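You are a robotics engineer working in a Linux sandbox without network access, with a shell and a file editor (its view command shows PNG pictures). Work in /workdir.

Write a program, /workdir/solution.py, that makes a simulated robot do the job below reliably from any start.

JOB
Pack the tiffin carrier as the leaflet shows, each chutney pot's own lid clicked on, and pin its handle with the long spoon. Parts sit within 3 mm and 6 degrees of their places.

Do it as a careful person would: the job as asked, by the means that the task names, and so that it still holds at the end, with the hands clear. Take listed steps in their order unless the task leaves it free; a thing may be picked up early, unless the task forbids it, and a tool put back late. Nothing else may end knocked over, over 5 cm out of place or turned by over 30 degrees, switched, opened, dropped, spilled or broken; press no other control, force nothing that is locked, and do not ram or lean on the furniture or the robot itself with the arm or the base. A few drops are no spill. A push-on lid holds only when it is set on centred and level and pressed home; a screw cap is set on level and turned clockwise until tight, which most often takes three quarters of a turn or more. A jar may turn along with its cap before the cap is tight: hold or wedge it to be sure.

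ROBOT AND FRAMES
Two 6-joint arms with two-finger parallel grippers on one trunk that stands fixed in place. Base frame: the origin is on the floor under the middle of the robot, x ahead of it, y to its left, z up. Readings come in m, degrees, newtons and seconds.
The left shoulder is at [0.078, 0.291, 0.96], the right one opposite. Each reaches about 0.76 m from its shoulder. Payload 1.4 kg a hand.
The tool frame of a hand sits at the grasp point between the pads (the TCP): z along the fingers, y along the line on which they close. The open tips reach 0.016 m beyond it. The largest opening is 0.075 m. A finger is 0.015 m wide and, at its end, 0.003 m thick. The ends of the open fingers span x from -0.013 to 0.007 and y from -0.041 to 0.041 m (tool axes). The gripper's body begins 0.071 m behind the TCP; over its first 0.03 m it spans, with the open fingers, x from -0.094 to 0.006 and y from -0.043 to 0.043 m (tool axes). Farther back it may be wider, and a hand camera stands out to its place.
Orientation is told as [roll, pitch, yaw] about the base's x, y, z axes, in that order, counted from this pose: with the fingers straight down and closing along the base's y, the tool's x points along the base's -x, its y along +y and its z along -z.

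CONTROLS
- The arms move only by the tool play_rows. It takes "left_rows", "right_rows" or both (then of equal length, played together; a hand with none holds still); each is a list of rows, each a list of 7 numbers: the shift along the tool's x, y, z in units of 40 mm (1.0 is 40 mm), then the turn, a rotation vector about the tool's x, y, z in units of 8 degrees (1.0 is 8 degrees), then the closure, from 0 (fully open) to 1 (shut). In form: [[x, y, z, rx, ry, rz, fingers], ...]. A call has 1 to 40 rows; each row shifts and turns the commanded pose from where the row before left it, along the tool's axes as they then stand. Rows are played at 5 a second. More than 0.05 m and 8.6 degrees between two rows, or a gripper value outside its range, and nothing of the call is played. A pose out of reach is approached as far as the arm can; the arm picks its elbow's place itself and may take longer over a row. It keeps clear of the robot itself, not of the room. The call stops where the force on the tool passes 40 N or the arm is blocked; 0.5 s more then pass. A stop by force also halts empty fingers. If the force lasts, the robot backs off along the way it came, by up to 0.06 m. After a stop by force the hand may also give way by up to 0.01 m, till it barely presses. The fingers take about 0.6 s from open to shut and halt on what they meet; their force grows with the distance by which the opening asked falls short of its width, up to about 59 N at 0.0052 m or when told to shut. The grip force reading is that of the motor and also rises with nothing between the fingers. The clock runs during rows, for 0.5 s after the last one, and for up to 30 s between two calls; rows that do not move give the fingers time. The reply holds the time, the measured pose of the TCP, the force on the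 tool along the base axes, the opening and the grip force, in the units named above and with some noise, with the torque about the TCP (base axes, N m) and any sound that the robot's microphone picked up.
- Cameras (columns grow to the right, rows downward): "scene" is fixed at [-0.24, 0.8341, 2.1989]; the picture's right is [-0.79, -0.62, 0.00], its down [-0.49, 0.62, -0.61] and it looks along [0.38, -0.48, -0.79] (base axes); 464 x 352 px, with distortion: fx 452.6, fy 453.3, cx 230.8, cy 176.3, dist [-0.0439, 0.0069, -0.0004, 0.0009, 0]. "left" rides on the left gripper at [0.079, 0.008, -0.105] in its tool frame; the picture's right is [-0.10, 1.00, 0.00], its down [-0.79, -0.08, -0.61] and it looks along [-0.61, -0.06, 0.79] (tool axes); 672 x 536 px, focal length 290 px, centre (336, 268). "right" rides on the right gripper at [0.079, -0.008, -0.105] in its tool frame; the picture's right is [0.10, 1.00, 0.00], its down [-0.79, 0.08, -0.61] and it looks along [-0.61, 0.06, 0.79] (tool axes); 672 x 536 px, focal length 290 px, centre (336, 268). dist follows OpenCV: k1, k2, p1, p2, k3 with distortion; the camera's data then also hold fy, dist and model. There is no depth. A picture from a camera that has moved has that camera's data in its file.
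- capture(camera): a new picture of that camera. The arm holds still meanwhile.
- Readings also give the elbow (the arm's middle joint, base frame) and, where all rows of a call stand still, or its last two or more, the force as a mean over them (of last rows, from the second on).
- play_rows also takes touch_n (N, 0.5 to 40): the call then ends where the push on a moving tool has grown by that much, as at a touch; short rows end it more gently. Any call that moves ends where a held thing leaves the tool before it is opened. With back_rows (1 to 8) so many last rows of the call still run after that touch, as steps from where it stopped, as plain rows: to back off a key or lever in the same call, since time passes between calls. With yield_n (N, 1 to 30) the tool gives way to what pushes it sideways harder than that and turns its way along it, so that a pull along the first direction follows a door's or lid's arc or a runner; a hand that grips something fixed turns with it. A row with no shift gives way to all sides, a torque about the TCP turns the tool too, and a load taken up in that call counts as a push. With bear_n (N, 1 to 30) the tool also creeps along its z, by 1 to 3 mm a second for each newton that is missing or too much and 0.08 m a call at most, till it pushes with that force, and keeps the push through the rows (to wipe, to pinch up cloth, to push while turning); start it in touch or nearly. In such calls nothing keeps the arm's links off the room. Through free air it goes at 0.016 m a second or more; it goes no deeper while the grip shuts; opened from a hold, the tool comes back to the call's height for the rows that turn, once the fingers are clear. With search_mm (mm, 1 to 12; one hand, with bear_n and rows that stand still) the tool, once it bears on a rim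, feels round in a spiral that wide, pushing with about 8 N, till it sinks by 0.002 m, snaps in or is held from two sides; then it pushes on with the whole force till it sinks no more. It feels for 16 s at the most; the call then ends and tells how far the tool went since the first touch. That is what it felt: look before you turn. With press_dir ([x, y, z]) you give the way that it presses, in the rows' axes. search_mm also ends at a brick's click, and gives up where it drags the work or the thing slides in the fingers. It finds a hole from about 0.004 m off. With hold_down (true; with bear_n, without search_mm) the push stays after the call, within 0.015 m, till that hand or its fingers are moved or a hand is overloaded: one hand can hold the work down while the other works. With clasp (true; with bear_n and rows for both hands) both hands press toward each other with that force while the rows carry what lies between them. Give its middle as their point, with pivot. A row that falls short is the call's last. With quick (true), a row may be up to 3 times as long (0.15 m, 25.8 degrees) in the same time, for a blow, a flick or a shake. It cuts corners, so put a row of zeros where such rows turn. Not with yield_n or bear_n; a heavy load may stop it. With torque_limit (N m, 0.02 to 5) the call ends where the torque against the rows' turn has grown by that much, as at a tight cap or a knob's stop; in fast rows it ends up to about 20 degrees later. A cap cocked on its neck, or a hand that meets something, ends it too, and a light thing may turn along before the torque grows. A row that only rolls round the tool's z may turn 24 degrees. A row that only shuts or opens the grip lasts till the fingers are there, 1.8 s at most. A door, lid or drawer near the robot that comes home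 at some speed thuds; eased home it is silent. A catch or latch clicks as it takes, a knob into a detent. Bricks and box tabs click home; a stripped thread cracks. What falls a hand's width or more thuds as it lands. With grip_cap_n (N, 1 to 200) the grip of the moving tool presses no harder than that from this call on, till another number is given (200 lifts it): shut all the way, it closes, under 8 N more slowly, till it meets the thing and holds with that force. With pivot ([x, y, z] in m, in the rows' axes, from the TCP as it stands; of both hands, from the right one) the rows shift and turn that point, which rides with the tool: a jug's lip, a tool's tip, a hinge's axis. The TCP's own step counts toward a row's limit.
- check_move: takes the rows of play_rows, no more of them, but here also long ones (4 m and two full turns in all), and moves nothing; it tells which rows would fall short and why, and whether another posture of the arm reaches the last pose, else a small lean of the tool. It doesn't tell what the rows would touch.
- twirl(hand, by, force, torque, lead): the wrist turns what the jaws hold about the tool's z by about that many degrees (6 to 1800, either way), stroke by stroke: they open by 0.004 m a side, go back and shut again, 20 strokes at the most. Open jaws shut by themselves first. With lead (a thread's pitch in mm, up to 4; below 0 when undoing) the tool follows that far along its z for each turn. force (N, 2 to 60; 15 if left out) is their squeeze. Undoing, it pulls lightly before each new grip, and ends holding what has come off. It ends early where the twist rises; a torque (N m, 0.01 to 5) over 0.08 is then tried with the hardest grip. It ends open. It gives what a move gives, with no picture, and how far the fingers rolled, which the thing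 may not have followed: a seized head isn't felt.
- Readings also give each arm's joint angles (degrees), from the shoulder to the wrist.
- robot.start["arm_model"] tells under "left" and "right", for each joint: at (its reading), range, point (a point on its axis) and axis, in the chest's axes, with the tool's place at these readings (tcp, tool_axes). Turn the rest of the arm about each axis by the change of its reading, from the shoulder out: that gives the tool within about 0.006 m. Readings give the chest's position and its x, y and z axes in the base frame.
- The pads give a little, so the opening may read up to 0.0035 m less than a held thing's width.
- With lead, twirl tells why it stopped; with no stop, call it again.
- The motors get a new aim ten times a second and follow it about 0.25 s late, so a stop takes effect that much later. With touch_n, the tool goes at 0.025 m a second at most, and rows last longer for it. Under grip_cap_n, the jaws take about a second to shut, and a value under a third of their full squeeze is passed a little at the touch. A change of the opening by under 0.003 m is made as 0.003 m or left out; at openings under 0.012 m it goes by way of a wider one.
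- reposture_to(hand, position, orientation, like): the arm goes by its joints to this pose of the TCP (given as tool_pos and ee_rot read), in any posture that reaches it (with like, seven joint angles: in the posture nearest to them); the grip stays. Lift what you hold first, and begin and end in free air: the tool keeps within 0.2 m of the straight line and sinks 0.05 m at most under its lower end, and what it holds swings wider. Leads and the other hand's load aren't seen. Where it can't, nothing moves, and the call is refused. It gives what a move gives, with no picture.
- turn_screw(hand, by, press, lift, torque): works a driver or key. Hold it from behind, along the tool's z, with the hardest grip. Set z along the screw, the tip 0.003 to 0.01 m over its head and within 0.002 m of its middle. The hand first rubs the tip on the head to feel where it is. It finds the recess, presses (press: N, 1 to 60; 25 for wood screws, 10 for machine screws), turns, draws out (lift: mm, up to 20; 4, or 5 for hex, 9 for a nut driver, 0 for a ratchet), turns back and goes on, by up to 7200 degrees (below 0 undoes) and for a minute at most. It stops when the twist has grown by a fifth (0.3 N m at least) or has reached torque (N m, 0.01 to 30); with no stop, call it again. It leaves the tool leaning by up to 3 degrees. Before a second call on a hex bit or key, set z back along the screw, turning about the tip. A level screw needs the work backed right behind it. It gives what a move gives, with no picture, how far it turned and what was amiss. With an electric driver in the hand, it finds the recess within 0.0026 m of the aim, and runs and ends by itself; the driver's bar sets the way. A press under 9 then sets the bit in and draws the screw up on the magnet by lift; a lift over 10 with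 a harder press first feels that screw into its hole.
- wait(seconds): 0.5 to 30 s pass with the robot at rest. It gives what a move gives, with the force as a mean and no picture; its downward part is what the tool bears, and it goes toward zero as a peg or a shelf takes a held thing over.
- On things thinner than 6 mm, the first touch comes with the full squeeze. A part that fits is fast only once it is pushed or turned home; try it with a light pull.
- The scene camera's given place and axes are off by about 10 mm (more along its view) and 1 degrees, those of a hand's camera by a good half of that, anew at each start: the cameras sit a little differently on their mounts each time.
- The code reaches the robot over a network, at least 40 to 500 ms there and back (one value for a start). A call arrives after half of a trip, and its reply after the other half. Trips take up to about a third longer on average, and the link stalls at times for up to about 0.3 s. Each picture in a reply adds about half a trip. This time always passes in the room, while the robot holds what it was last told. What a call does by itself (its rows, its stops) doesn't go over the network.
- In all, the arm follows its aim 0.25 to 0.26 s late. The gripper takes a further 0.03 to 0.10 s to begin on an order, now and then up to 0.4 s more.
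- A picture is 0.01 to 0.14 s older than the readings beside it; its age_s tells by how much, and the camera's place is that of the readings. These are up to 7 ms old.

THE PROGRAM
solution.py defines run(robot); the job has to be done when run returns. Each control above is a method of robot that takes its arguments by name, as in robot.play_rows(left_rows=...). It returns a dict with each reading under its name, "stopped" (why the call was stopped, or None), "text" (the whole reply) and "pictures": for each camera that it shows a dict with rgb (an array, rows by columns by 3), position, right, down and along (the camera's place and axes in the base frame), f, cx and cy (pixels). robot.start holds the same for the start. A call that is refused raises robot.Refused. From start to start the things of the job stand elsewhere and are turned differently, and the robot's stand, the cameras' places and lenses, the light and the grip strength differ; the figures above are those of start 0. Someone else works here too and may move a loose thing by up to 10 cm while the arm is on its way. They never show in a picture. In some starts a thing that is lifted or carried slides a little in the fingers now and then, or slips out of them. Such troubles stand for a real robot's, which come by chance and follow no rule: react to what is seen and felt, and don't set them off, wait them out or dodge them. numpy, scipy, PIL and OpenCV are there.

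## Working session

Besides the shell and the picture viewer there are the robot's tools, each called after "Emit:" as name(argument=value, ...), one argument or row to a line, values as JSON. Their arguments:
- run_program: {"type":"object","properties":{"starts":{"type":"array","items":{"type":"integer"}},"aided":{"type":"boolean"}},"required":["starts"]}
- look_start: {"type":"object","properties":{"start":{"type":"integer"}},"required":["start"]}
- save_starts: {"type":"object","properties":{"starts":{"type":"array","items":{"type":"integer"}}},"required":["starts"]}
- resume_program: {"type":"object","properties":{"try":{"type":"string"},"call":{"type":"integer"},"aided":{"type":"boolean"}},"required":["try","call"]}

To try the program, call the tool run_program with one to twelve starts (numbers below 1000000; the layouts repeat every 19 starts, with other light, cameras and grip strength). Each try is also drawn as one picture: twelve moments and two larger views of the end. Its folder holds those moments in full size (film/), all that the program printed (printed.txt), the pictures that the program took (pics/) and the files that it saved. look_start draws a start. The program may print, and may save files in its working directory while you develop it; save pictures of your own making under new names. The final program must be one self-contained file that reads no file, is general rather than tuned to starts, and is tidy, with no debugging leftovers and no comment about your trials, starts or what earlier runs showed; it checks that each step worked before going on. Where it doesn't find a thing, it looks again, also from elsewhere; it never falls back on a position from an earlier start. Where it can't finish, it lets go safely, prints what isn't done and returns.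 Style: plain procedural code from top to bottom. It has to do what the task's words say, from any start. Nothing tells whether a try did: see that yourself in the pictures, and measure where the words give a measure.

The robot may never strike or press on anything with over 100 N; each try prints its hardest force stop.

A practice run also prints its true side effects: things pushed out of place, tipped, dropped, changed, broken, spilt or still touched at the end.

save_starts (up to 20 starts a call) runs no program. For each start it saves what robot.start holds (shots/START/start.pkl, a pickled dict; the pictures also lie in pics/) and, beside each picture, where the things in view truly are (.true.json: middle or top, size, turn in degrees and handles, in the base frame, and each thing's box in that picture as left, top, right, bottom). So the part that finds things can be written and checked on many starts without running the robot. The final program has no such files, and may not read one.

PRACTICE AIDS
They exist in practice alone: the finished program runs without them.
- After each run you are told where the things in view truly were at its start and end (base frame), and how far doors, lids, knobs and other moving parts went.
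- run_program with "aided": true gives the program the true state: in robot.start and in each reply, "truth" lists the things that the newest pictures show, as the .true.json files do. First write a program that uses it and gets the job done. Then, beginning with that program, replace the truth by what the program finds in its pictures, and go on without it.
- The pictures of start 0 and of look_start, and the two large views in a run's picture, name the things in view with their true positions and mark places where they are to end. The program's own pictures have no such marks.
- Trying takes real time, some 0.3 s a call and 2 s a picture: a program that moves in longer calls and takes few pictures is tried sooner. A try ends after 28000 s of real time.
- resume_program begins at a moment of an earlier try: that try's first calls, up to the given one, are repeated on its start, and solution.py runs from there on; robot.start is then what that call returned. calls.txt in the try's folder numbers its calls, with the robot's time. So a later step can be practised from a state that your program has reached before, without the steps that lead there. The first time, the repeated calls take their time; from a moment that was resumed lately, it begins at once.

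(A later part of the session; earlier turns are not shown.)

```bash
cd /workdir/src; cat f_survey.py g_planning.py h_job.py; cd ../dev; cat build.py dbg.py ld.py lay.py mp.py ed.py
```

```text
# ---------------------------------------------------------------- looking around


def track(picture, name):
    """Fits a thing that may have slid in the fingers or been pushed; it counts as moved where that fits clearly better."""
    unmoved, cov = fit(picture, name, need=2), belief["cov"].copy()
    if unmoved is None:
        return None
    if frames[name]["on"] in SIDE:
        loosen(name, [4, 1, 4, 3, 8, 4], where(frames[name]["on"]) @ pose(10 * Z))
    else:
        loosen(name, [5, 5, 0, 0, 0, 4])
    if fit(picture, name, need=2) < max(unmoved + 0.05, 0.5):
        belief["cov"] = cov
    else: LOG("  MOVED", name, unmoved)  #D
    del DEBUG[-2:]  #D
    return fit(picture, name)


def study(hand, shot, watched=()):
    """Fits the fingers and all known things to a picture; notes in it what share of each was found."""
    picture, opening = prepare(hand, shot), arms[hand]["opening"]
    if opening > 40 and not arms[hand]["holds"]:
        frames[hand]["edges"] = np.concatenate([wire(corners, 0 * Z, step=2.5) for corners in fingers(hand, opening)])
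        fit(picture, hand, 0.6)
    mask_hand(picture)
    eye = where((hand, "camera"))[:3, 3]
    ranges = {name: norm(where(name)[:3, 3] - eye) for name in THINGS if frames[name]["known"]}
    picture["shares"] = {name: (track if name in watched else fit)(picture, name)
                         for name in sorted(ranges, key=lambda name: 0 if name == "carrier" and watched else ranges[name]) if ranges[name] < 450}
    return picture


def look(robot, hand, *watched):
    return study(hand, robot.capture(camera=hand)["pictures"][hand], watched)


def search_tray(picture):
    """Looks for the carrier and for those things of this hand's tray that are not known yet."""
    hand = picture["hand"]
    for name in ON_TRAY[hand]:
        if not frames[name]["known"]:
            yaws = (-95, -90, -85) if name in ("spoon", "handle") else (0,)
            find(picture, name, (290, 700), sorted((0, 560 * SIDE[hand])), yaws)
    if not frames["carrier"]["known"]:
        find(picture, "carrier", (430, 650), (-180, 180), np.arange(-132, -50, 6), TABLE)


def middle_of(hand):
    places = [where(name)[:3, 3] for name in ON_TRAY[hand] if frames[name]["known"]]
    return np.mean(places, 0) if places else np.array([500, 280 * SIDE[hand], TRAY])


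def survey(robot):
    """Finds all things and calibrates both arms by looking at them from many sides."""
    views, prior = [], belief["cov"].copy()
    doubts = dict.fromkeys(THINGS, 0)
    for hand, s in (("right", -1), ("left", 1)):
        travel(robot, hand, pose([400, 280 * s, 965], facing(0, 0)))
        for target, heading, lean, away in [(None, 0, 0, 0), (hand, 0, 5, 330), (hand, 15, 10, 300), (hand, 45, 5, 270), (hand, 0, 35, 260),
                                            (hand, -40, 20, 270), (hand, -70, 10, 260), ("carrier", -35, 25, 290), ("carrier", -65, 35, 280)]:
            if target == hand:
                travel(robot, hand, viewpoint(hand, middle_of(hand), heading * s, lean, away, 0.4))
            elif target and frames[target]["known"]:
                travel(robot, hand, viewpoint(hand, where(target)[:3, 3] + 60 * Z, heading * s, lean, away))
            shot = robot.capture(camera=hand)["pictures"][hand]
            views.append((hand, arms[hand]["q"], arms[hand]["play"], shot))
            picture = study(hand, shot)
            for name, share in picture["shares"].items():
                if share is not None:
                    doubts[name] += 1 if share < 0.5 else -0.5
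                    if doubts[name] >= 1:
                        frames[name]["known"], doubts[name] = False, 0
            search_tray(picture)
        travel(robot, hand, pose([330, 330 * s, 950], facing(0, 5)))
    belief["cov"] = prior
    for name in THINGS:
        if frames[name]["known"]:
            T = where(name)
            put(name, nudge(np.r_[T[:2, 3], TABLE if name == "carrier" else TRAY, 0, 0, yaw_of(T)]), [6, 6, 0.2, 0.2, 0.2, 4])
    for hand, q, side, shot in views + [(hand, arm["q"], arm["play"], None) for hand, arm in arms.items()]:
        note_joints(hand, q)
        arms[hand]["play"] = side
        if shot:
            study(hand, shot)


# ---------------------------------------------------------------- choosing grips and ways

PITCH, FLOOR = 42, 3.3
PLACES = {  # the leaflet's steps in their order: what a thing goes on, and where
    IDLIS[0]: ("carrier", (26.2, -26.2, FLOOR)),
    IDLIS[1]: ("carrier", (-26.2, -26.2, FLOOR)),
    IDLIS[2]: ("carrier", (26.2, 26.2, FLOOR)),
    IDLIS[3]: ("carrier", (-26.2, 26.2, FLOOR)),
    TIERS[0]: ("carrier", (0, 0, PITCH)),
    "red pot": ("carrier", (0, 30, PITCH + FLOOR)),
    "green pot": ("carrier", (0, -30, PITCH + FLOOR)),
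    "red cap": ("red pot", (0, 0, 20)),
    "green cap": ("green pot", (0, 0, 20)),
    TIERS[1]: ("carrier", (0, 0, 2 * PITCH)),
    VADAS[0]: ("carrier", (28.6, -16.5, 2 * PITCH + FLOOR)),
    VADAS[1]: ("carrier", (-28.6, -16.5, 2 * PITCH + FLOOR)),
    VADAS[2]: ("carrier", (0, 33, 2 * PITCH + FLOOR)),
    "lid": ("carrier", (0, 0, 125)),
    "handle": ("carrier", (0, 0, 134)),
    "spoon": ("carrier", (18.3, 0, 148)),
}
ROUND = np.arange(0, 360, 4)
USUAL = dict(headings=[0], tilts=[0], turns=ROUND, force=200, drop=1.5)
GRIPS = {  # the pads touch at "point" and their tips reach past it by "depth"; "turns" leave the thing alike
    "carrier": dict(USUAL, point=(-71.6, 0, 140), depth=16, width=3, weight=2.3, headings=[90], turns=[0]),
    "tier": dict(USUAL, point=(0, -66, 38), depth=9, width=3, weight=1.3, headings=[0, 180]),
    "lid": dict(USUAL, point=(0, 0, 20), depth=7, width=19.4, weight=1),
    "handle": dict(USUAL, point=(0, 0, 57.4), depth=10, width=14, weight=1, tilts=range(-40, 41, 5), turns=[0, 180]),
    "spoon": dict(USUAL, point=(87.3, 0, 12), depth=7, width=31, weight=0.4, headings=[180], turns=[0], drop=0),
    "pot": dict(USUAL, point=(0, 0, 21), depth=7, width=44, weight=0.4, force=12),
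    "cap": dict(USUAL, point=(0, 0, 6), depth=2, width=50.6, weight=0, force=8),
    "idli": dict(USUAL, point=(0, 0, 9.6), depth=5, width=46, weight=0.2, force=4),
    "vada": dict(USUAL, point=(0, 0, 10), depth=5, width=52, weight=0.2, force=4),
}


def goal_of(name):
    if name == "carrier":
        return frames[name]["goal"]
    base, offset = PLACES[name]
    return where(base) @ pose(offset)


def trouble(hand, poses, opening, points):
    """How tight the hand is at each of the poses, among the points and within its reach."""
    spare = np.minimum(reach(hand, poses), reach(hand, pose(50 * Z) @ poses))
    gaps = np.full(spare.shape, -50.0)
    if spare.max() > 2:
        gaps[spare > 2] = hand_gap(hand, poses[spare > 2], opening, points)
    DEV['gaps'] = gaps, spare  #D
    return np.exp(-gaps / 3) + np.exp(-spare.clip(0) / 3)


def choose_grip(hand, name):
    """The tool's pose in the thing's frame for taking it, and the thing's pose in its goal's frame for letting go.
    Food may be let go a little high and tilted, which makes room for the fingers."""
    grip, points = GRIPS[frames[name]["kind"]], obstacles(hand, [name])
    styles, turns = grid(grip["headings"], range(-10, 41, 5), grip["tilts"]), pose(R=turn(np.outer(grip["turns"], Z)))
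    holds = pose(grip["point"], facing(*styles.T)) @ pose((grip["depth"] - 16) * Z + np.outer(styles[:, 1] / 20, X))
    drops = nudge(grid([0], [0], [4], [0, -7, 7], [0], [0])) if name in IDLIS + VADAS else pose(grip["drop"] * Z)[None]
    releases = (turns[:, None] @ drops).reshape(-1, 4, 4)
    taking = trouble(hand, where(name) @ turns @ holds[:, None], grip["width"] + 4, points)
    g1 = DEV['gaps']  #D
    leaving = trouble(hand, goal_of(name) @ releases @ holds[:, None], grip["width"] + 4, points) + 8 * (1 - releases[:, 2, 2])
    best = np.argmin(taking.min(1) + leaving.min(1) + norm((styles[:, 1:] - [15, 0]) / 100, axis=1)**2)
    if max(taking[best].min(), leaving[best].min()) > 3:
        raise RuntimeError(f"the {hand} hand has no grip on the {name}")
    i, j = taking[best].argmin(), leaving[best].argmin(); DEV['plan'] = (*styles[best], yaw_of(releases[j]), np.degrees(releases[j][2, 1]), g1[0][best, i], g1[1][best, i], DEV['gaps'][0][best, j], DEV['gaps'][1][best, j]); LOG('grip plan', name, hand, 'style/turn,tilt/gap,spare x2', np.round(DEV['plan'], 1))  #D
    taken = turns[taking[best].argmin()]
    return taken @ holds[best], releases[leaving[best].argmin()] @ inv(taken)


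def way_out(hand, T):
    """Steps up from T, each to the side where there is more room, till the hand is in the open."""
    steps, way, points = grid([0, -1.5, 1.5], [0, -1.5, 1.5], [5], [0], [0], [0, -1.2, 1.2]), [T], obstacles(hand)
    points = points[norm(points - T[:3, 3], axis=1) < 300]
    while len(way) < 40:
        options = pose(way[-1][:3, 3] + steps[:, :3], turn(steps[:, 3:]) @ way[-1][:3, :3])
        gaps = clearance(hand, options, points)
        best = np.argmax(np.minimum(gaps, len(way) - 1) + 0.3 * np.minimum(reach(hand, options), 3) - 0.5 * norm(steps, axis=1))
        way.append(options[best])
        if len(way) > 7 and gaps[best] > 14:
            break
    LOG("way", len(way), (way[-1] - T)[:3, 3], turn_of(way[-1] @ inv(T))[2].round(), clearance(hand, np.array(way), points).round().astype(int))  #D
    return np.array(way)


# ---------------------------------------------------------------- taking and placing


def watch(robot, hand, name):
    """Takes a picture to learn where the thing and the carrier are now."""
    share = look(robot, hand, name, "carrier")["shares"].get(name)
    if share is not None and share < 0.4:
        raise RuntimeError(f"the {name} is not where it was")


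def take(robot, hand, name, hold):
    """Grips a thing with the tool at this pose of its frame, and lifts it into the open."""
    arm, style = arms[hand], GRIPS[frames[name]["kind"]]
    room = hand_gap(hand, (where(name) @ hold)[None], style["width"], obstacles(hand, [name]))[0]
    grip(robot, hand, style["width"] + np.clip(room, 4, 18))
    way = inv(where(name)) @ way_out(hand, where(name) @ hold)
    travel(robot, hand, where(name) @ way[-1])
    watch(robot, hand, name)
    follow(robot, hand, where(name) @ way[:3:-1])
    if room < 12:
        watch(robot, hand, name)
        settle(robot, hand, where(name) @ way[3], (1, 1, 3))
    slide(robot, hand, where(name) @ hold)
    watch(robot, hand, name)
    settle(robot, hand, where(name) @ hold, (1.1, 1.1, 1.1))
    grip(robot, hand, 0, style["force"])
    if not -5 < arm["opening"] - style["width"] < 4:
        raise RuntimeError(f"the fingers missed the {name}")
    centring = pose(-apply(inv(where(hand)) @ where(name), [style["point"]])[0, 1] * where(hand)[:3, 1])
    put(name, centring @ where(name), [1.5, 0.4, 1, 1.5, 2, 3], hand, where(hand) @ pose(10 * Z))
    arm.update(holds=name, bears=style["weight"])
    follow(robot, hand, where(hand) @ inv(hold) @ way[1:])
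    watch(robot, hand, name)
    LOG("in hand", name, (inv(where(hand)) @ where(name) @ hold)[:3, 3], turn_of(inv(where(hand)) @ where(name) @ hold))  #D


def let_go(robot, hand):
    """Opens the fingers as far as there is room and draws the hand up into the open."""
    arm, name = arms[hand], arms[hand]["holds"]
    width = GRIPS[frames[name]["kind"]]["width"]
    room = hand_gap(hand, where(hand)[None], width, obstacles(hand))[0]
    grip(robot, hand, width + np.clip(room, 3, 14))
    arm.update(holds=None, bears=0)
    goal = goal_of(name)
    off = inv(goal) @ where(name)
    put(name, goal @ nudge(np.r_[off[:2, 3], 0, 0, 0, yaw_of(off)]), [2, 2, 0.5, 0.5, 0.5, 2], PLACES[name][0] if name in PLACES else None)
    follow(robot, hand, way_out(hand, where(hand))[1:])


def place(robot, hand, name, release):
    """Brings what the hand holds to this pose of its goal's frame."""
    def tool(T=pose()):
        return goal_of(name) @ T @ release @ inv(where(name)) @ where(hand)

    if name in TIERS + ["lid"]:
        way = line(pose(7 * Z), pose([0, -55, 16]), np.linspace(0, 1, 14))
        way = np.r_[way[:3], way, pose(np.outer(np.arange(6, 30, 6), Z)) @ way[-1]]
    else:
        way = inv(goal_of(name)) @ way_out(hand, tool()) @ inv(tool()) @ goal_of(name)
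    travel(robot, hand, tool(way[-1]))
    watch(robot, hand, name)
    TRUTH("top " + name); LOG("  mine", (inv(where("carrier")) @ where(name))[:3, 3])  #D
    follow(robot, hand, tool(way[:2:-1]))
    watch(robot, hand, name)
    TRUTH("near " + name); LOG("  mine", (inv(where("carrier")) @ where(name))[:3, 3])  #D
    slide(robot, hand, tool(), 3)
    settle(robot, hand, tool(), marks=[(inv(where(hand)) @ where(name))[:3, 3]])
    watch(robot, hand, name)  #D
    TRUTH("at " + name); LOG("  mine", (inv(where("carrier")) @ where(name))[:3, 3])  #D


def rest(robot, hand):
    travel(robot, hand, pose([330, 350 * SIDE[hand], 950], facing(0, 5)))


def do_step(robot, name):
    hand = "right" if name in ON_TRAY["right"] else "left"
    other = "left" if hand == "right" else "right"
    if abs(where(other)[1, 3]) < 300:
        rest(robot, other)
    hold, release = choose_grip(hand, name)
    take(robot, hand, name, hold)
    place(robot, hand, name, release)
    let_go(robot, hand)
    watch(robot, hand, name)
    TRUTH("done " + name); LOG("  mine", *[(inv(where("carrier")) @ where(n))[:3, 3].round(1) for n in PLACES if frames[n]["on"]])  #D
    MARK(name)  #D


def run(robot):
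    begin(robot.start)
    survey(robot)
    gap = (middle_of("right") + middle_of("left"))[1] / 2 + 15
    frames["carrier"]["goal"] = nudge(np.array([middle_of("right")[0] - 88, np.clip(0, gap - 25, gap + 25), TABLE, 0, 0, -80]))
    MARK("surveyed")  #D
    for name in ["carrier", *PLACES][:8]:
        do_step(robot, name)
#!/usr/bin/env python3
"""build.py [final] | [exp.py [state.pkl]]"""
import sys,glob,base64,zlib
src=''.join(open(f).read() for f in sorted(glob.glob('/workdir/src/[a-z]_*.py')))
if sys.argv[1:]==['final']:
    src=''.join(l for l in src.splitlines(True) if not l.rstrip().endswith('#D'))
    while '\n\n\n\n' in src: src=src.replace('\n\n\n\n','\n\n\n')
else:
    if len(sys.argv)>2: src+='\nSAVED=%r\n'%base64.b64encode(zlib.compress(open(sys.argv[2],'rb').read()))+'def RESUME(robot):\n    begin(robot.start if "left_tool_pos" in robot.start else FAKE); RESTORE(pickle.loads(zlib.decompress(base64.b64decode(SAVED))))\nFAKE={h+k:v for h in ("left","right") for k,v in dict(_tool_pos=[.3,0,.95],_ee_rot=[0,0,0],_opening=.075,_force=[0,0,0]).items()}\n'
    if len(sys.argv)>1: src+=open(sys.argv[1]).read()
    src+=open('/workdir/dev/dbg.py').read()
compile(src,'s','exec'); open('/workdir/solution.py','w').write(src); print(len(src.splitlines()),'lines')


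# ---- dev only
import pickle, time, traceback, base64, zlib
np.set_printoptions(precision=2, suppress=True, linewidth=250)
DEV = dict(calls=0, clock=0, pics=0, truth=None, rec=[])
KIND = {'tiffin carrier': 'carrier', 'tiffin lid': 'lid', 'carrying handle': 'handle', 'long tiffin spoon': 'spoon', 'mint chutney pot': 'green pot', 'tomato chutney pot': 'red pot', 'green pot lid': 'green cap', 'red pot lid': 'red cap', 'steel tier': 'tier', 'idli': 'idli', 'vada': 'vada'}
def LOG(*a, file='log.txt'):
    with open(file, 'a') as f: print('%d' % DEV['calls'], *a, file=f)
def SHORT(n): return ''.join(w[:2] for w in n.split()) if ' ' in n else n[:3]
def STATE():
    return dict(arms=arms, belief=belief, frames={k: {a: b for a, b in v.items() if a not in ('edges', 'cloud', 'tubes', 'boxes', 'colour', 'radius', 'size', 'kind')} for k, v in frames.items()}, calls=DEV['calls'], pics=DEV['pics'])
def RESTORE(s):
    arms.update(s['arms']); belief.update(s['belief'])
    for k, v in s['frames'].items(): frames[k].update(v)
    DEV.update(calls=s['calls'], pics=s['pics'])
def MARK(tag):
    LOG('=====', tag, 'clock', DEV['clock'], 'cpu %.0f' % time.process_time()); pickle.dump(STATE(), open('m_%s.pkl' % tag.replace(' ', '_'), 'wb'))
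def DRAW(pic, rgb, k=1):
    a = (255 * (rgb[..., ::-1] / 255)**0.8).astype(np.uint8); h = pic['hand']; a = cv2.resize(a, None, fx=k, fy=k, interpolation=cv2.INTER_CUBIC)
    for n in [n for n in THINGS if frames[n]['known']]:
        e = in_sight(pic, n)
        if len(e):
            _, _, u, ac = outline(pic, e, inv(where((h, 'camera'))) @ where(n)); d = norm(offsets(pic, u, ac), axis=1)
            for p, dd in zip(u, d): cv2.circle(a, tuple(int(v) for v in ((p + .5) * k - .5) * 16), 10, (0, 255, 0) if dd < 1.3 else (0, 0, 255), -1, cv2.LINE_AA, 4)
    return np.ascontiguousarray(a[::-1, ::-1])
_study = study
def study(hand, shot, *a, **k):
    DEV['pics'] += 1; n = DEV['pics']
    if DEBUG: LOG('  found', ' '.join('%s:%s:%s:%s' % (SHORT(d[0]), *d[1:]) for d in DEBUG), file='finds.txt')
    DEBUG.clear(); s = STATE(); s = dict(s, belief={k: v for k, v in belief.items()})
    pickle.dump(dict(state=s, hand=hand, shot=dict(shot, rgb=cv2.imencode('.png', shot['rgb'])[1]), truth=DEV['truth']), open('p%03d.pkl' % n, 'wb'))
    pic = _study(hand, shot, *a, **k)
    LOG('pic', n, hand, ' '.join('%s:%s:%s:%s' % (SHORT(d[0]), *d[1:]) for d in DEBUG)); DEBUG.clear()
    im = DRAW(pic, shot['rgb']); cv2.putText(im, '%d %s' % (n, hand), (3, 14), 0, 0.5, (0, 255, 255)); cv2.imwrite('o%03d.jpg' % n, im, [1, 92])
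    return pic
def TRUTH(tag=''):
    tr = DEV['truth'] or []; C = [t for t in tr if t['name'] == 'tiffin carrier']
    if C:
        Ci = inv(nudge(np.r_[np.array(C[0]['centre'][:2]) * 1000, 740, 0, 0, C[0]['yaw']])); out = []
        for t in tr:
            p = apply(Ci, [np.array(t['centre']) * 1000])[0]
            if norm(p[:2]) < 100 and t is not C[0]: out.append('%s(%.1f %.1f %.0f t%s)' % (KIND.get(t['name'], t['name']), p[0], p[1], t['foot_top_z'][0] * 1000 - 740, t['tilt']))
        LOG('TRUTH', tag, C[0]['centre'], C[0]['yaw'], C[0]['tilt'], *out)
class REC:
    def __init__(s, r): s.r = r; s.start = r.start; s.Refused = r.Refused
    def __getattr__(s, name):
        def call(**k):
            DEV['calls'] += 1; r = getattr(s.r, name)(**k)
            if name == 'capture': DEV['truth'] = r.get('truth')
            else:
                DEV['clock'] = r.get('clock'); DEV['rec'].append((DEV['calls'], {h: arms[h]['aim'] for h in arms}, {a: b for a, b in r.items() if a not in ('pictures', 'truth')}))
                if r.get('stopped') or 'sound' in r['text'] or 'click' in r['text'] or 'thud' in r['text']: LOG('!!', r.get('stopped'), {a: b for a, b in r.items() if 'sound' in a}, r['text'][:150].replace('\n', ' | '))
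            return r
        return call
_run = run
def run(robot):
    t = time.time()
    try: _run(REC(robot))
    except Exception: print(traceback.format_exc()[-700:]); LOG(traceback.format_exc())
    pickle.dump(DEV['rec'], open('rec.pkl', 'wb')); MARK('end'); print('real %.0f cpu %.0f pics %d' % (time.time() - t, time.process_time(), DEV['pics']))
import glob,pickle,cv2,numpy as np,os
src=''.join(open(f).read() for f in sorted(glob.glob('/workdir/src/[a-z]_*.py')))
if 'def run(' not in src: src+='\ndef run(r): pass\n'
os.chdir('/tmp')
exec(src+open('/workdir/dev/dbg.py').read())
VERB=[False]
def LOG(*a,file=None):
    if VERB[0]: print(*a)
study=_study
FAKE={h+k:v for h in ("left","right") for k,v in dict(_tool_pos=[.3,0,.95],_ee_rot=[0,0,0],_opening=.075,_force=[0,0,0],_finger_force=0).items()}
def LP(run,n):
    d=pickle.load(open('/workdir/runs/%s/p%03d.pkl'%(run,n),'rb')); begin(FAKE); RESTORE(d['state']); d['shot']['rgb']=cv2.imdecode(d['shot']['rgb'],1); return d
def LM(run,tag):
    begin(FAKE); RESTORE(pickle.load(open('/workdir/runs/%s/m_%s.pkl'%(run,tag),'rb')))
from ld import *
import sys; sys.path.insert(0,'/workdir'); from tools_truth import truth
def SETUP(s):
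    begin(FAKE); tr=truth(s); used=set()
    for h,sd in SIDE.items(): note_joints(h,joints(h,pose([250,450*sd,1050],facing(0,5))))
    for t in tr:
        k=KIND[t['name']]; n=[n for n in THINGS if (n==k or n.split()[-1]==k) and n not in used][0]; used.add(n)
        put(n,nudge(np.r_[np.array(t['centre'][:2])*1000,740 if k=='carrier' else 744,0,0,t['yaw']]),[0]*6)
    for a,b in (('red','green'),('green','red')):
        if not frames[a+' cap']['known']: put(a+' cap',where(a+' pot')@pose([0,80,0]),[0]*6)
    return [n for n in THINGS if not frames[n]['known']]
if __name__=='__main__':
    np.set_printoptions(precision=0)
    for s in range(19):
        m=SETUP(s); print(s,*[where(n)[:2,3] for n in ('carrier','spoon','handle','lid','red cap') if n not in m],round(yaw_of(where('carrier'))),round(yaw_of(where('spoon'))),middle_of('right')[:2],middle_of('left')[:2],'gap',round((middle_of('right')+middle_of('left'))[1]/2+15),m)
    print({k:len(frames[k]['cloud']) for k in THINGS})
import sys,glob,pickle,cv2,numpy as np
def mp(files,cols=3,scale=1.0,crop=None,out='/workdir/v/a.png'):
    ims=[]
    for f in files:
        a=cv2.imdecode(pickle.load(open(f,'rb'))['rgb'],1)[::-1,::-1,::-1] if isinstance(f,str) else f
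        if crop: a=a[crop[1]:crop[3],crop[0]:crop[2]]
        a=cv2.resize(np.ascontiguousarray(a),None,fx=scale,fy=scale,interpolation=cv2.INTER_CUBIC if scale>1 else cv2.INTER_AREA)
        if isinstance(f,str): cv2.putText(a,f.split('start')[-1][:-4],(3,12),0,0.45,(0,255,255))
        ims.append(a)
    h=max(a.shape[0] for a in ims); w=max(a.shape[1] for a in ims); cols=min(cols,len(ims)); W=np.zeros((h*-(-len(ims)//cols),w*cols,3),np.uint8)
    for i,a in enumerate(ims): W[h*(i//cols):h*(i//cols)+a.shape[0],w*(i%cols):w*(i%cols)+a.shape[1]]=a
    cv2.imwrite(out,W)
if __name__=='__main__':
    fs=[]
    for a in sys.argv[5:]:
        lo,hi=(a.split('-')*2)[:2]
        for i in range(int(lo),int(hi)+1): fs+=sorted(glob.glob(f'/workdir/runs/{sys.argv[1]}/c{i:03d}.pkl'))
    mp(fs,int(sys.argv[2]),float(sys.argv[3]),None if sys.argv[4]=='-' else tuple(map(int,sys.argv[4].split(','))))
def sub(f,a,b):
    f='/workdir/src/'+f if '/' not in f else f
    s=open(f).read(); assert s.count(a)==1,(f,a,s.count(a)); open(f,'w').write(s.replace(a,b))
def cut(f,a,b,new):
    f='/workdir/src/'+f if '/' not in f else f
    s=open(f).read(); i=s.index(a); j=s.index(b,i+1) if b else len(s); open(f,'w').write(s[:i]+new+s[j:])
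```

View /workdir/v/leaflet.png

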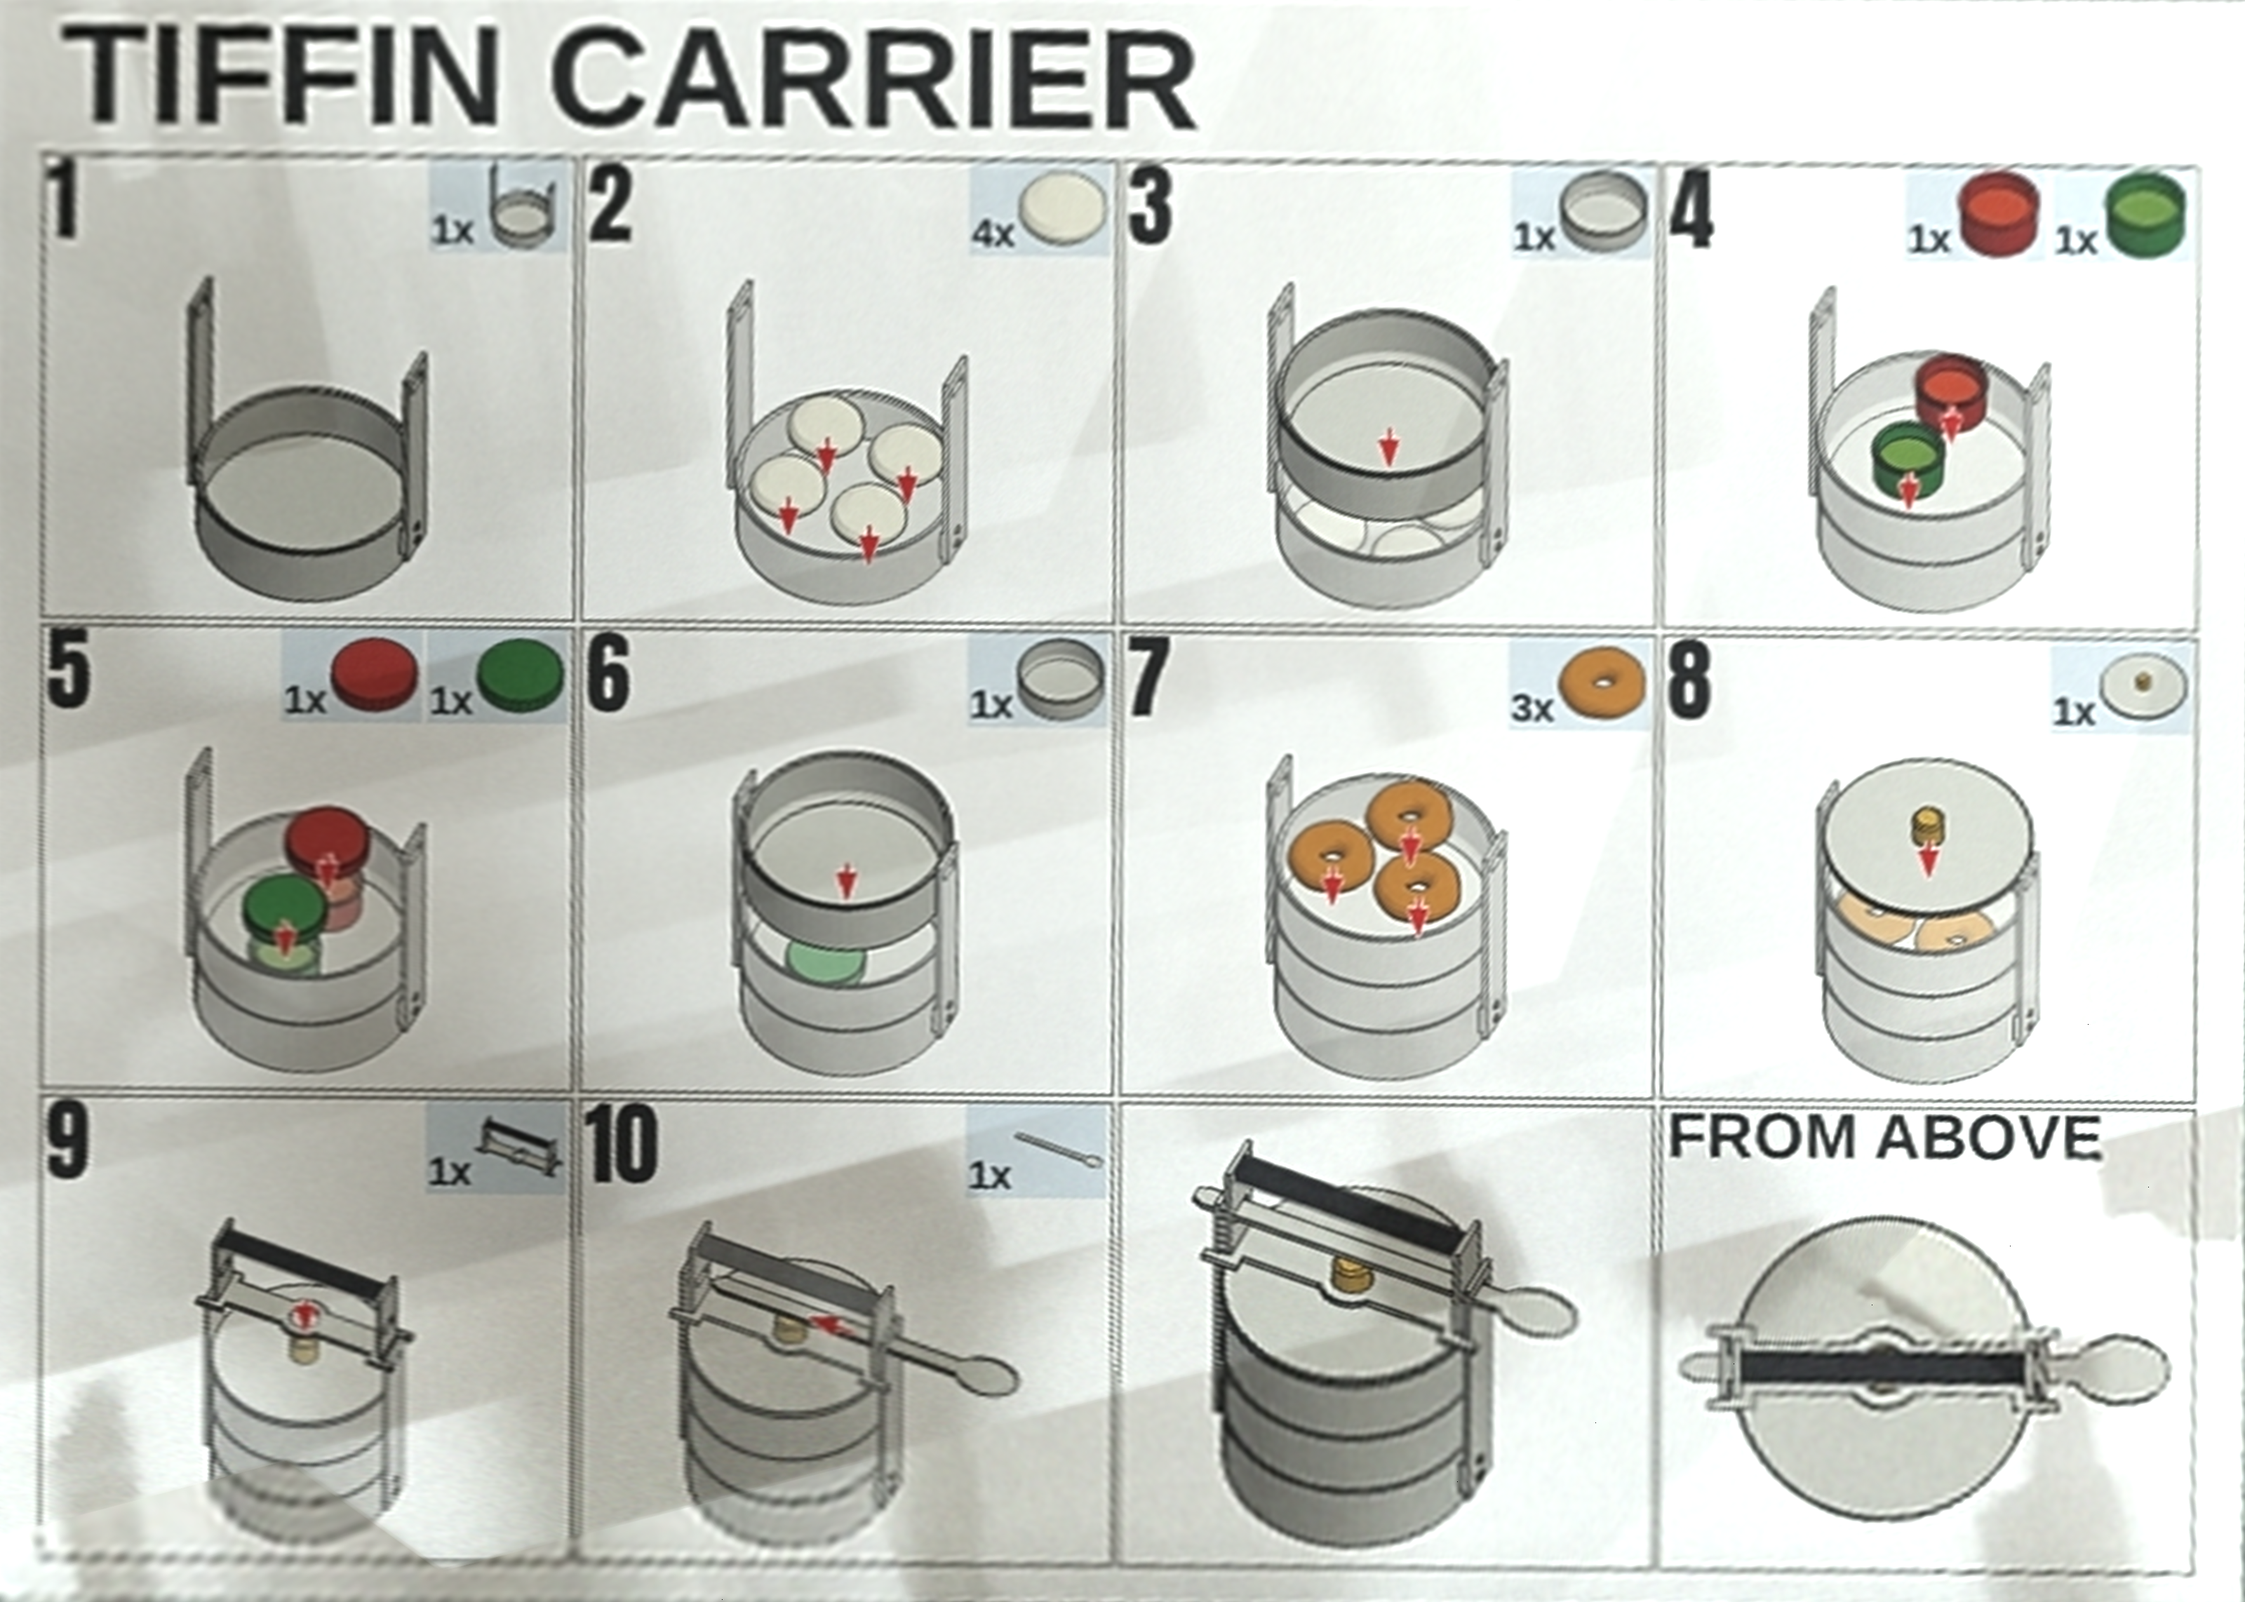

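```bash
cd /workdir; ls runs | tail -8; ls runs/013_start15 | head -30; ls runs/013_start15 | wc -l; cat dev/t4.py dev/t8.py dev/shapefit.py; cat tools_truth.py; df -h /workdir | tail -1
```

```text
010_start7
010_start9
011_start15
011_start3
011_start9
012_start9
013_start0
013_start15
calls.txt
film
film.png
finds.txt
log.txt
m_carrier.pkl
m_end.pkl
m_first_idli.pkl
m_fourth_idli.pkl
m_second_idli.pkl
m_surveyed.pkl
m_third_idli.pkl
moves.txt
o001.jpg
o002.jpg
o003.jpg
o004.jpg
o005.jpg
o006.jpg
o007.jpg
o008.jpg
o009.jpg
o010.jpg
o011.jpg
o012.jpg
o013.jpg
o014.jpg
o015.jpg
o016.jpg
o017.jpg
165
from lay import *
import time
def seq(s,dx,dy,yaw,ways=False):
    SETUP(s); gap=(middle_of('right')+middle_of('left'))[1]/2+15; C=nudge(np.r_[middle_of('right')[0]-90+dx,np.clip(dy,gap-30,gap+30),740,0,0,yaw]); frames['carrier']['goal']=C; out=[]
    for n in ['carrier',*PLACES]:
        h='right' if n in ON_TRAY['right'] else 'left'
        try: hold,rel=choose_grip(h,n); out.append(DEV['plan'])
        except RuntimeError: out.append([-9]*9)
        if ways and n in IDLIS+VADAS+['red pot','green pot','red cap','green cap']:
            arms[h].update(opening=GRIPS[frames[n]['kind']]['width'],holds=n); put(n,where(h)@inv(hold),[0]*6,h); way_out(h,goal_of(n)@rel@hold)
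            arms[h].update(opening=arms[h]['opening']+4,holds=None); put(n,goal_of(n),[0]*6);  way_out(h,goal_of(n)@rel@hold)
        put(n,goal_of(n),[0]*6)
    return np.array(out)
if __name__=='__main__':
    VERB[0]=True; t=time.time(); seq(0,0,0,-80,True); print(time.time()-t); VERB[0]=False
    np.set_printoptions(precision=0)
    for s in (15,16,18,12):
        for yaw in (-90,-80,-70):
            o=seq(s,0,0,yaw); print(s,yaw,'gap',o[:,7].clip(-9,9).round(1).tolist(),'spare',np.minimum(o[:,6],o[:,8]).astype(int))
from mp import mp
from ld import *
ims=[]
for run,n in (('013_start0',46),('013_start15',46),('013_start15',53),('013_start15',60),('013_start15',67)):
  for m in (n-1,n):
    d=LP(run,m); h=d['hand']; pic=prepare(h,d['shot']); mask_hand(pic)
    if m<n: study(h,d['shot'])
    a=DRAW(pic,d['shot']['rgb'],3); ims.append(a[230*3:360*3,268*3:400*3])
mp(ims[::2]+ims[1::2],5)
from off import *
import inspect,os,json
sys.path.insert(0,'/workdir'); from tools_truth import truth
FN=dict(carrier=carrier_edges,tier=pan_edges,lid=lid_edges,handle=handle_edges,spoon=spoon_edges,pot=pot_edges,cap=cap_edges,idli=idli_edges,vada=vada_edges)
PAR={k:{n:float(p.default) for n,p in inspect.signature(f).parameters.items()} for k,f in FN.items()}
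if os.path.exists('par.json'):
    for k,v in json.load(open('par.json')).items(): PAR[k].update({a:b for a,b in v.items() if a in PAR[k]})
for a in sys.argv[2:]:
    k,n,v=a.split(':'); PAR[k][n]=float(v)
def setshapes():
    for k in FN: SHAPES[k]['edges']=FN[k](**PAR[k])
NM={'tiffin carrier':['carrier'],'tiffin lid':['lid'],'carrying handle':['handle'],'long tiffin spoon':['spoon'],'mint chutney pot':['green pot'],'tomato chutney pot':['red pot'],'green pot lid':['green cap'],'steel tier':['first tier','second tier'],'idli':[n for n in THINGS if 'idli' in n],'vada':[n for n in THINGS if 'vada' in n]}
def truths(s):
    out={}
    for t in truth(s):
        n=next(n for n in NM[t['name']] if n not in out); out[n]=np.r_[np.array(t['centre'][:2])*1000,TABLE if n=='carrier' else TRAY,0,0,t['yaw']]
    out['red cap']=out['red pot']+out['green cap']-out['green pot']; return out
if __name__=='__main__':
  for it in range(int(sys.argv[1])):
    setshapes(); keys=[(k,n) for k in PAR for n in PAR[k]]; NP=len(keys); dE={}
    for k,n in keys:
        e=FN[k](**{**PAR[k],n:PAR[k][n]+1e-4}); E=SHAPES[k]['edges']
        if len(e)!=len(E): e=FN[k](**{**PAR[k],n:PAR[k][n]-1e-4}); e=2*E-e if len(e)==len(E) else E
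        dE[k,n]=e
    HP=np.zeros((NP,NP)); bP=np.zeros(NP); sh={k:[] for k in FN}; CAMS=[]
    for s in (0,2,7,9,13,15):
        C=loadrun(f'010_start{s}'); begin(C[0]['read']); TR=truths(s); names=list(TR)
        for n,v in TR.items(): put(n,nudge(v),[.4,.4,.1,.05,.05,.3])
        N=NP+6*len(names)+6*len(C); H=np.zeros((N,N)); b=np.zeros(N)
        for ci,c in enumerate(C):
            note_readings(c['read']); h=c['hand']; loosen(h,[2,2,2,.6,.6,.6]); pic,D=step(c,False)
            for _ in range(2):
                loosen(h,[2,2,2,.6,.6,.6])
                for n in sorted(names,key=lambda n:not('idli' in n or 'vada' in n or n=='lid' or 'cap' in n)): fit(pic,n)
            cam=where((h,'camera')); CAMS.append((c['fn'],cam,{n:where(n) for n in names}))
            for ni,n in enumerate(names):
                k=n.split()[-1]; E=frames[n]['edges']; vis=in_sight(pic,n); T=where(n); R=inv(cam)@T
                if len(vis)<12 or norm(R[:3,3])>420: continue
                idx=np.flatnonzero((E[:,None]==vis[None]).all(2).any(1)); p,side,u,ac=outline(pic,E[idx],R); st=offsets(pic,u,ac); L=norm(ac,axis=1); miss=dot(st,ac)/L
                w=1/(1+(0.8*miss**2+0.2*dot(st,st))/1.8**2)**2; sh[k].append(w.mean())
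                if w.mean()<0.4: continue
                sl=np.c_[side,np.radians(np.cross(p,side))]*(pic['f']/apply(R,p)[:,2]/L)[:,None]
                cols=[i for i,kk in enumerate(keys) if kk[0]==k]; Jp=np.array([dot(outline(pic,dE[keys[i]][idx],R)[2]-u,ac)/L/1e-4 for i in cols]).T.clip(-10,10)
                off=inv(nudge(TR[n]))@T; miss=miss+sl@np.r_[off[:3,3],turn_of(off)]
                J=np.c_[Jp,sl,-sl@inv(twists(T))@twists(cam)]; ii=np.r_[cols,NP+6*ni+np.arange(6),NP+6*len(names)+6*ci+np.arange(6)]
                H[np.ix_(ii,ii)]+=J.T*w@J; b[ii]+=J.T@(w*miss)
        H[NP:,NP:]+=np.diag(np.r_[np.tile(4/np.array([.4,.4,.01,.01,.01,.3])**2,len(names)),np.full(6*len(C),1.)])
        K=H[:NP,NP:]@inv(H[NP:,NP:]); HP+=H[:NP,:NP]-K@H[NP:,:NP]; bP+=b[:NP]-K@b[NP:]
    d=np.linalg.solve(HP+np.diag([1e7 if k in (('carrier','high'),('lid','kz'),('handle','top')) else 10 for k in keys]),bP)*1.3
    for (k,n),v in zip(keys,d): PAR[k][n]=round(max(PAR[k][n]+v,0) if n in('rho','t','bt') else PAR[k][n]+v,2)
    print(it,'step',abs(d).max().round(2),{k:round(float(np.mean(v)),2) for k,v in sh.items()}); json.dump(PAR,open('par.json','w')); pickle.dump(CAMS,open('cams.pkl','wb'))
  for k in PAR: print(k,' '.join(f'{n}={v}' for n,v in PAR[k].items()))
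import json,glob
def truth(s):
    out=[]
    for f in sorted(glob.glob(f'/workdir/shots/{s}/pics/*.true.json')):
        for t in json.load(open(f))['things']:
            if not any(o['name']==t['name'] and o['centre']==t['centre'] for o in out): out.append(t)
    return out
/dev/vda        252G  2.2G   79G   3% /
```

```bash
cd /workdir; grep -n "" runs/013_start15/log.txt | sed -n '60,140p' | cut -c1-260
```

```text
60:39 way 15 [ 0.  0. 70.] 0.0 [ 9  9  9  9  9  9  9  9  9  9 10 10 10 11 14]
61:39 travel left [510.62 -28.68 948.67] attempts 1 spare 1.0 ends [50.   14.27] len 444
62:41 pic 37 left car:0.78:1.8:2 repo:0.98:0.5:2 grpo:0.94:0.3:2 reca:0.91:0.9:2 grca:0.91:0.5:2 seti:0.71:0.3:4 spo:0.69:0.4:1
63:44 pic 38 left car:0.74:1.7:2 repo:0.89:1.2:3 grpo:0.92:0.4:2 reca:0.92:0.8:2 grca:0.95:0.5:2 seti:0.69:0.4:4 spo:0.48:4.4:1
64:44 settle left 0 [-0.17 -0.35  0.76] [-0.1  -0.07 -0.02]
65:45 grip left 0.0 200 -> 2.8 57.3
66:47   MOVED carrier 0.38119947234099744
67:47 pic 39 left car:0.49:3.9:66 repo:0.93:2.2:3 grpo:0.92:0.4:2 reca:0.94:0.3:2 grca:0.93:0.5:2 seti:0.72:1.1:4 spo:0.65:0.3:1
68:47 in hand carrier [ 0.01 -0.    0.76] [-0.28  0.15 -0.08]
69:47 way 8 [ 0.  0. 35.] -0.0 [-12  -7  -2   3   8  13  18  23]
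70:47 travel left [376.45   5.15 916.12] attempts 0 spare 4.5 ends [50.  22.5] len 148
71:49 pic 40 left car:0.6:3.9:66 lid:0.83:2.5:6 repo:0.81:1.2:2 grpo:0.8:0.5:2 fiti:0.67:0.9:4 reca:0.77:0.4:2 fiva:0.59:1.0:1 grca:0.89:0.3:2
72:49 TRUTH top carrier [0.391, -0.064, 0.844] -80.0 2
73:49   mine [0. 0. 0.]
74:51 pic 41 left car:0.71:0.5:2 lid:0.89:1.2:6 repo:0.85:0.7:2 grpo:0.81:0.2:2 fiti:0.73:0.8:4 reca:0.72:0.3:2 fiva:0.71:0.4:1 grca:0.88:0.2:1
75:51 TRUTH near carrier [0.39, -0.064, 0.842] -79.0 0
76:51   mine [ 0. -0.  0.]
77:52 settle left 0 [ 0.54 -0.16  0.43] [-0.09 -0.14  0.01]
78:53 pic 42 left car:0.72:0.3:1 lid:0.89:1.0:6 repo:0.82:0.7:2 grpo:0.82:0.3:2 fiti:0.72:0.2:4 reca:0.7:0.2:2 fiva:0.72:0.6:1 grca:0.91:0.1:2 seti:0.63:0.7:3
79:53 TRUTH at carrier [0.391, -0.065, 0.828] -79.0 0
80:53   mine [0. 0. 0.]
81:54 grip left 17.0 200 -> 16.8 0.1
82:54 way 12 [ 0.  -1.5 55. ] -0.0 [ 5  5  5  5  5  7  7  7  8 10 14 18]
83:56 pic 43 left car:0.71:2.4:10 lid:0.91:1.5:5 repo:0.84:0.2:2 grpo:0.84:0.2:2 fiti:0.7:0.5:4 reca:0.8:0.1:2 fiva:0.84:0.5:1 grca:0.92:0.1:1
84:56 TRUTH done carrier [0.391, -0.064, 0.826] -79.0 0
85:56   mine
86:56 ===== carrier clock 102.6 cpu 18
87:56 travel left [330. 350. 950.] attempts 1 spare 1.0 ends [17.74 50.  ] len 406
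88:57 grip plan first idli right style/turn,tilt/gap,spare x2 [  0.   -5.    0.  116.   -7.   24.7  32.7   5.5  28.1]
89:58 grip right 64.0 200 -> 64.0 0.0
90:58 way 8 [ 0.  0. 35.] -0.0 [-6 -1  4  9 10 14 19 24]
91:58 travel right [ 400.82 -247.55  799.62] attempts 0 spare 5.7 ends [50.   23.69] len 195
92:60 pic 44 right rig:0.84:0.4:1 car:0.66:3.2:3 fiid:0.95:0.9:3 seid:0.94:0.7:3 fiva:0.87:0.7:2 foid:0.91:0.6:2 seva:0.86:0.4:2 thva:0.89:0.6:2 han:0.67:0.6:1 reca:0.9:0.7:2
93:63 pic 45 right rig:0.82:0.4:1 car:0.65:1.4:2 fiid:0.94:1.2:3 seid:0.93:0.5:3 fiva:0.82:0.4:2 foid:0.88:1.2:2 seva:0.81:0.8:2 han:0.81:1.1:1 reca:0.81:0.7:2
94:64 settle right 1 [0.43 0.74 0.2 ] [ 0.11  0.02 -0.06]
95:65 grip right 0.0 4 -> 43.2 5.4
96:67   MOVED first idli 0.8345319303643453
97:67 pic 46 right car:0.71:2.8:2 fiid:0.94:1.4:18 seid:0.93:0.8:3 fiva:0.85:0.6:2 foid:0.91:0.9:2 seva:0.87:0.1:2 thva:0.87:0.1:2 han:0.73:0.4:1 reca:0.88:0.5:2
98:67 in hand first idli [0.64 0.24 5.8 ] [-0.32 -6.83  0.44]
99:67 way 16 [ 1.5  4.5 75. ] -5.0 [-10  -5   0   5   5   5   6   7   7   8  10  11  11  12  13  14]
100:67 travel right [372.51 -87.75 848.2 ] attempts 149 spare -1.0 ends [17.7  14.38] len 399
101:69 pic 47 right car:0.55:4.6:3 fiid:0.89:0.2:6 lid:0.79:2.1:5 seid:0.88:0.7:2 fiva:0.85:0.6:1 fiti:0.67:1.4:4
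102:69 TRUTH top first idli [0.391, -0.064, 0.826] -79.0 0 idli(21.3 -26.6 79 t11)
103:69   mine [ 21.55 -24.23  80.55]
104:71 pic 48 right car:0.75:2.4:2 fiid:0.74:0.9:5 lid:0.86:1.5:6 spo:0.36:2.1:1
105:71 TRUTH near first idli [0.391, -0.064, 0.826] -79.0 0 idli(26.0 -28.5 21 t10)
106:71   mine [ 26.63 -26.1   21.8 ]
107:72 settle right 0 [-0.   -0.05  0.36] [-0.   -0.    0.11]
108:73   MOVED first idli 0.7087105056171106
109:73 pic 49 right car:0.74:3.2:2 fiid:0.87:0.8:18 lid:0.87:0.9:6 spo:0.4:0.8:1
110:73 TRUTH at first idli [0.391, -0.064, 0.826] -79.0 0 idli(27.0 -28.7 7 t10)
111:73   mine [ 26.72 -25.34   5.64]
112:74 grip right 54.0 200 -> 54.2 0.0
113:74 way 19 [12. 15. 90.] -12.0 [-3  2  5  4  4  5  6  6  7  8  8  9 10 10 11 12 13 13 16]
114:76 pic 50 right rig:0.85:0.3:1 car:0.69:2.6:2 fiid:0.7:2.0:4 lid:0.86:1.4:5 repo:0.85:0.3:2 fiva:0.89:0.3:1 seid:0.93:0.6:1 reca:0.96:0.2:2 fiti:0.72:0.8:4 han:0.69:0.9:0
115:76 TRUTH done first idli [0.391, -0.064, 0.826] -79.0 0 idli(29.0 -29.1 4 t0)
116:76   mine [ 29.3 -29.5   3.1]
117:76 ===== first idli clock 140.9 cpu 23
118:76 grip plan second idli right style/turn,tilt/gap,spare x2 [ 0.   5.   0.  24.  -7.  39.1 45.6  3.6 24.5]
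119:77 grip right 64.0 200 -> 64.2 0.1
120:77 way 8 [ 0.  0. 35.] 0.0 [-6 -1  4  9 10 14 18 23]
121:77 travel right [ 397.77 -324.54  799.66] attempts 127 spare 1.0 ends [10.97 23.11] len 637
122:79 pic 51 right rig:0.84:0.2:0 car:0.71:1.2:1 foid:0.96:1.3:4 seid:0.95:0.5:2 seva:0.72:0.5:2 fiva:0.88:0.5:2 han:0.66:1.0:1 spo:0.41:3.5:1
123:82 pic 52 right rig:0.83:0.2:0 foid:0.94:0.8:5 seid:0.93:0.6:3 seva:0.71:1.0:3 han:0.71:0.6:1 spo:0.29:2.6:1
124:82 settle right 0 [-0.09  0.07  0.45] [-0.11 -0.1  -0.05]
125:83 grip right 0.0 4 -> 43.1 4.9
126:85   MOVED second idli 0.8902728703820721
127:85 pic 53 right seid:0.95:0.8:18 foid:0.97:1.1:4 seva:0.72:0.4:2 han:0.69:0.7:1 spo:0.34:0.6:1
128:85 in hand second idli [-1.95  0.24  1.04] [ 0.19 -2.92 -0.13]
129:85 way 18 [-3.   4.5 85. ] -10.0 [-10  -5   0   5   5   4   5   5   5   6   8   9  10  11  11  13  13  15]
130:85 travel right [358.54 -36.33 853.98] attempts 149 spare -0.4 ends [21.45 14.53] len 913
131:88   MOVED carrier 0.5694826470958262
132:88 pic 54 right car:0.62:3.0:23 seid:0.76:0.4:7 lid:0.78:3.2:8 repo:0.86:1.4:3 reca:0.88:1.5:2 fiva:0.76:1.1:1
133:88 TRUTH top second idli [0.391, -0.064, 0.826] -79.0 0 idli(29.0 -29.1 4 t0) idli(-30.8 -27.6 89 t7)
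134:88   mine [-28.94 -28.57  91.12]
135:90 pic 55 right car:0.62:2.2:2 seid:0.77:0.5:6 lid:0.88:1.4:9 repo:0.73:2.0:3
136:90 TRUTH near second idli [0.391, -0.064, 0.826] -79.0 0 idli(29.0 -29.1 4 t0) idli(-27.7 -27.2 21 t8)
137:90   mine [-24.94 -27.21  21.87]
138:92 settle right 1 [-0.55  0.12 -0.84] [0.08 0.06 0.13]
139:93   MOVED second idli 0.6460158267814349
140:93 pic 56 right car:0.61:2.1:2 seid:0.71:0.6:18 lid:0.81:1.3:10 fiid:0.72:1.4:2 repo:0.74:1.4:3
```

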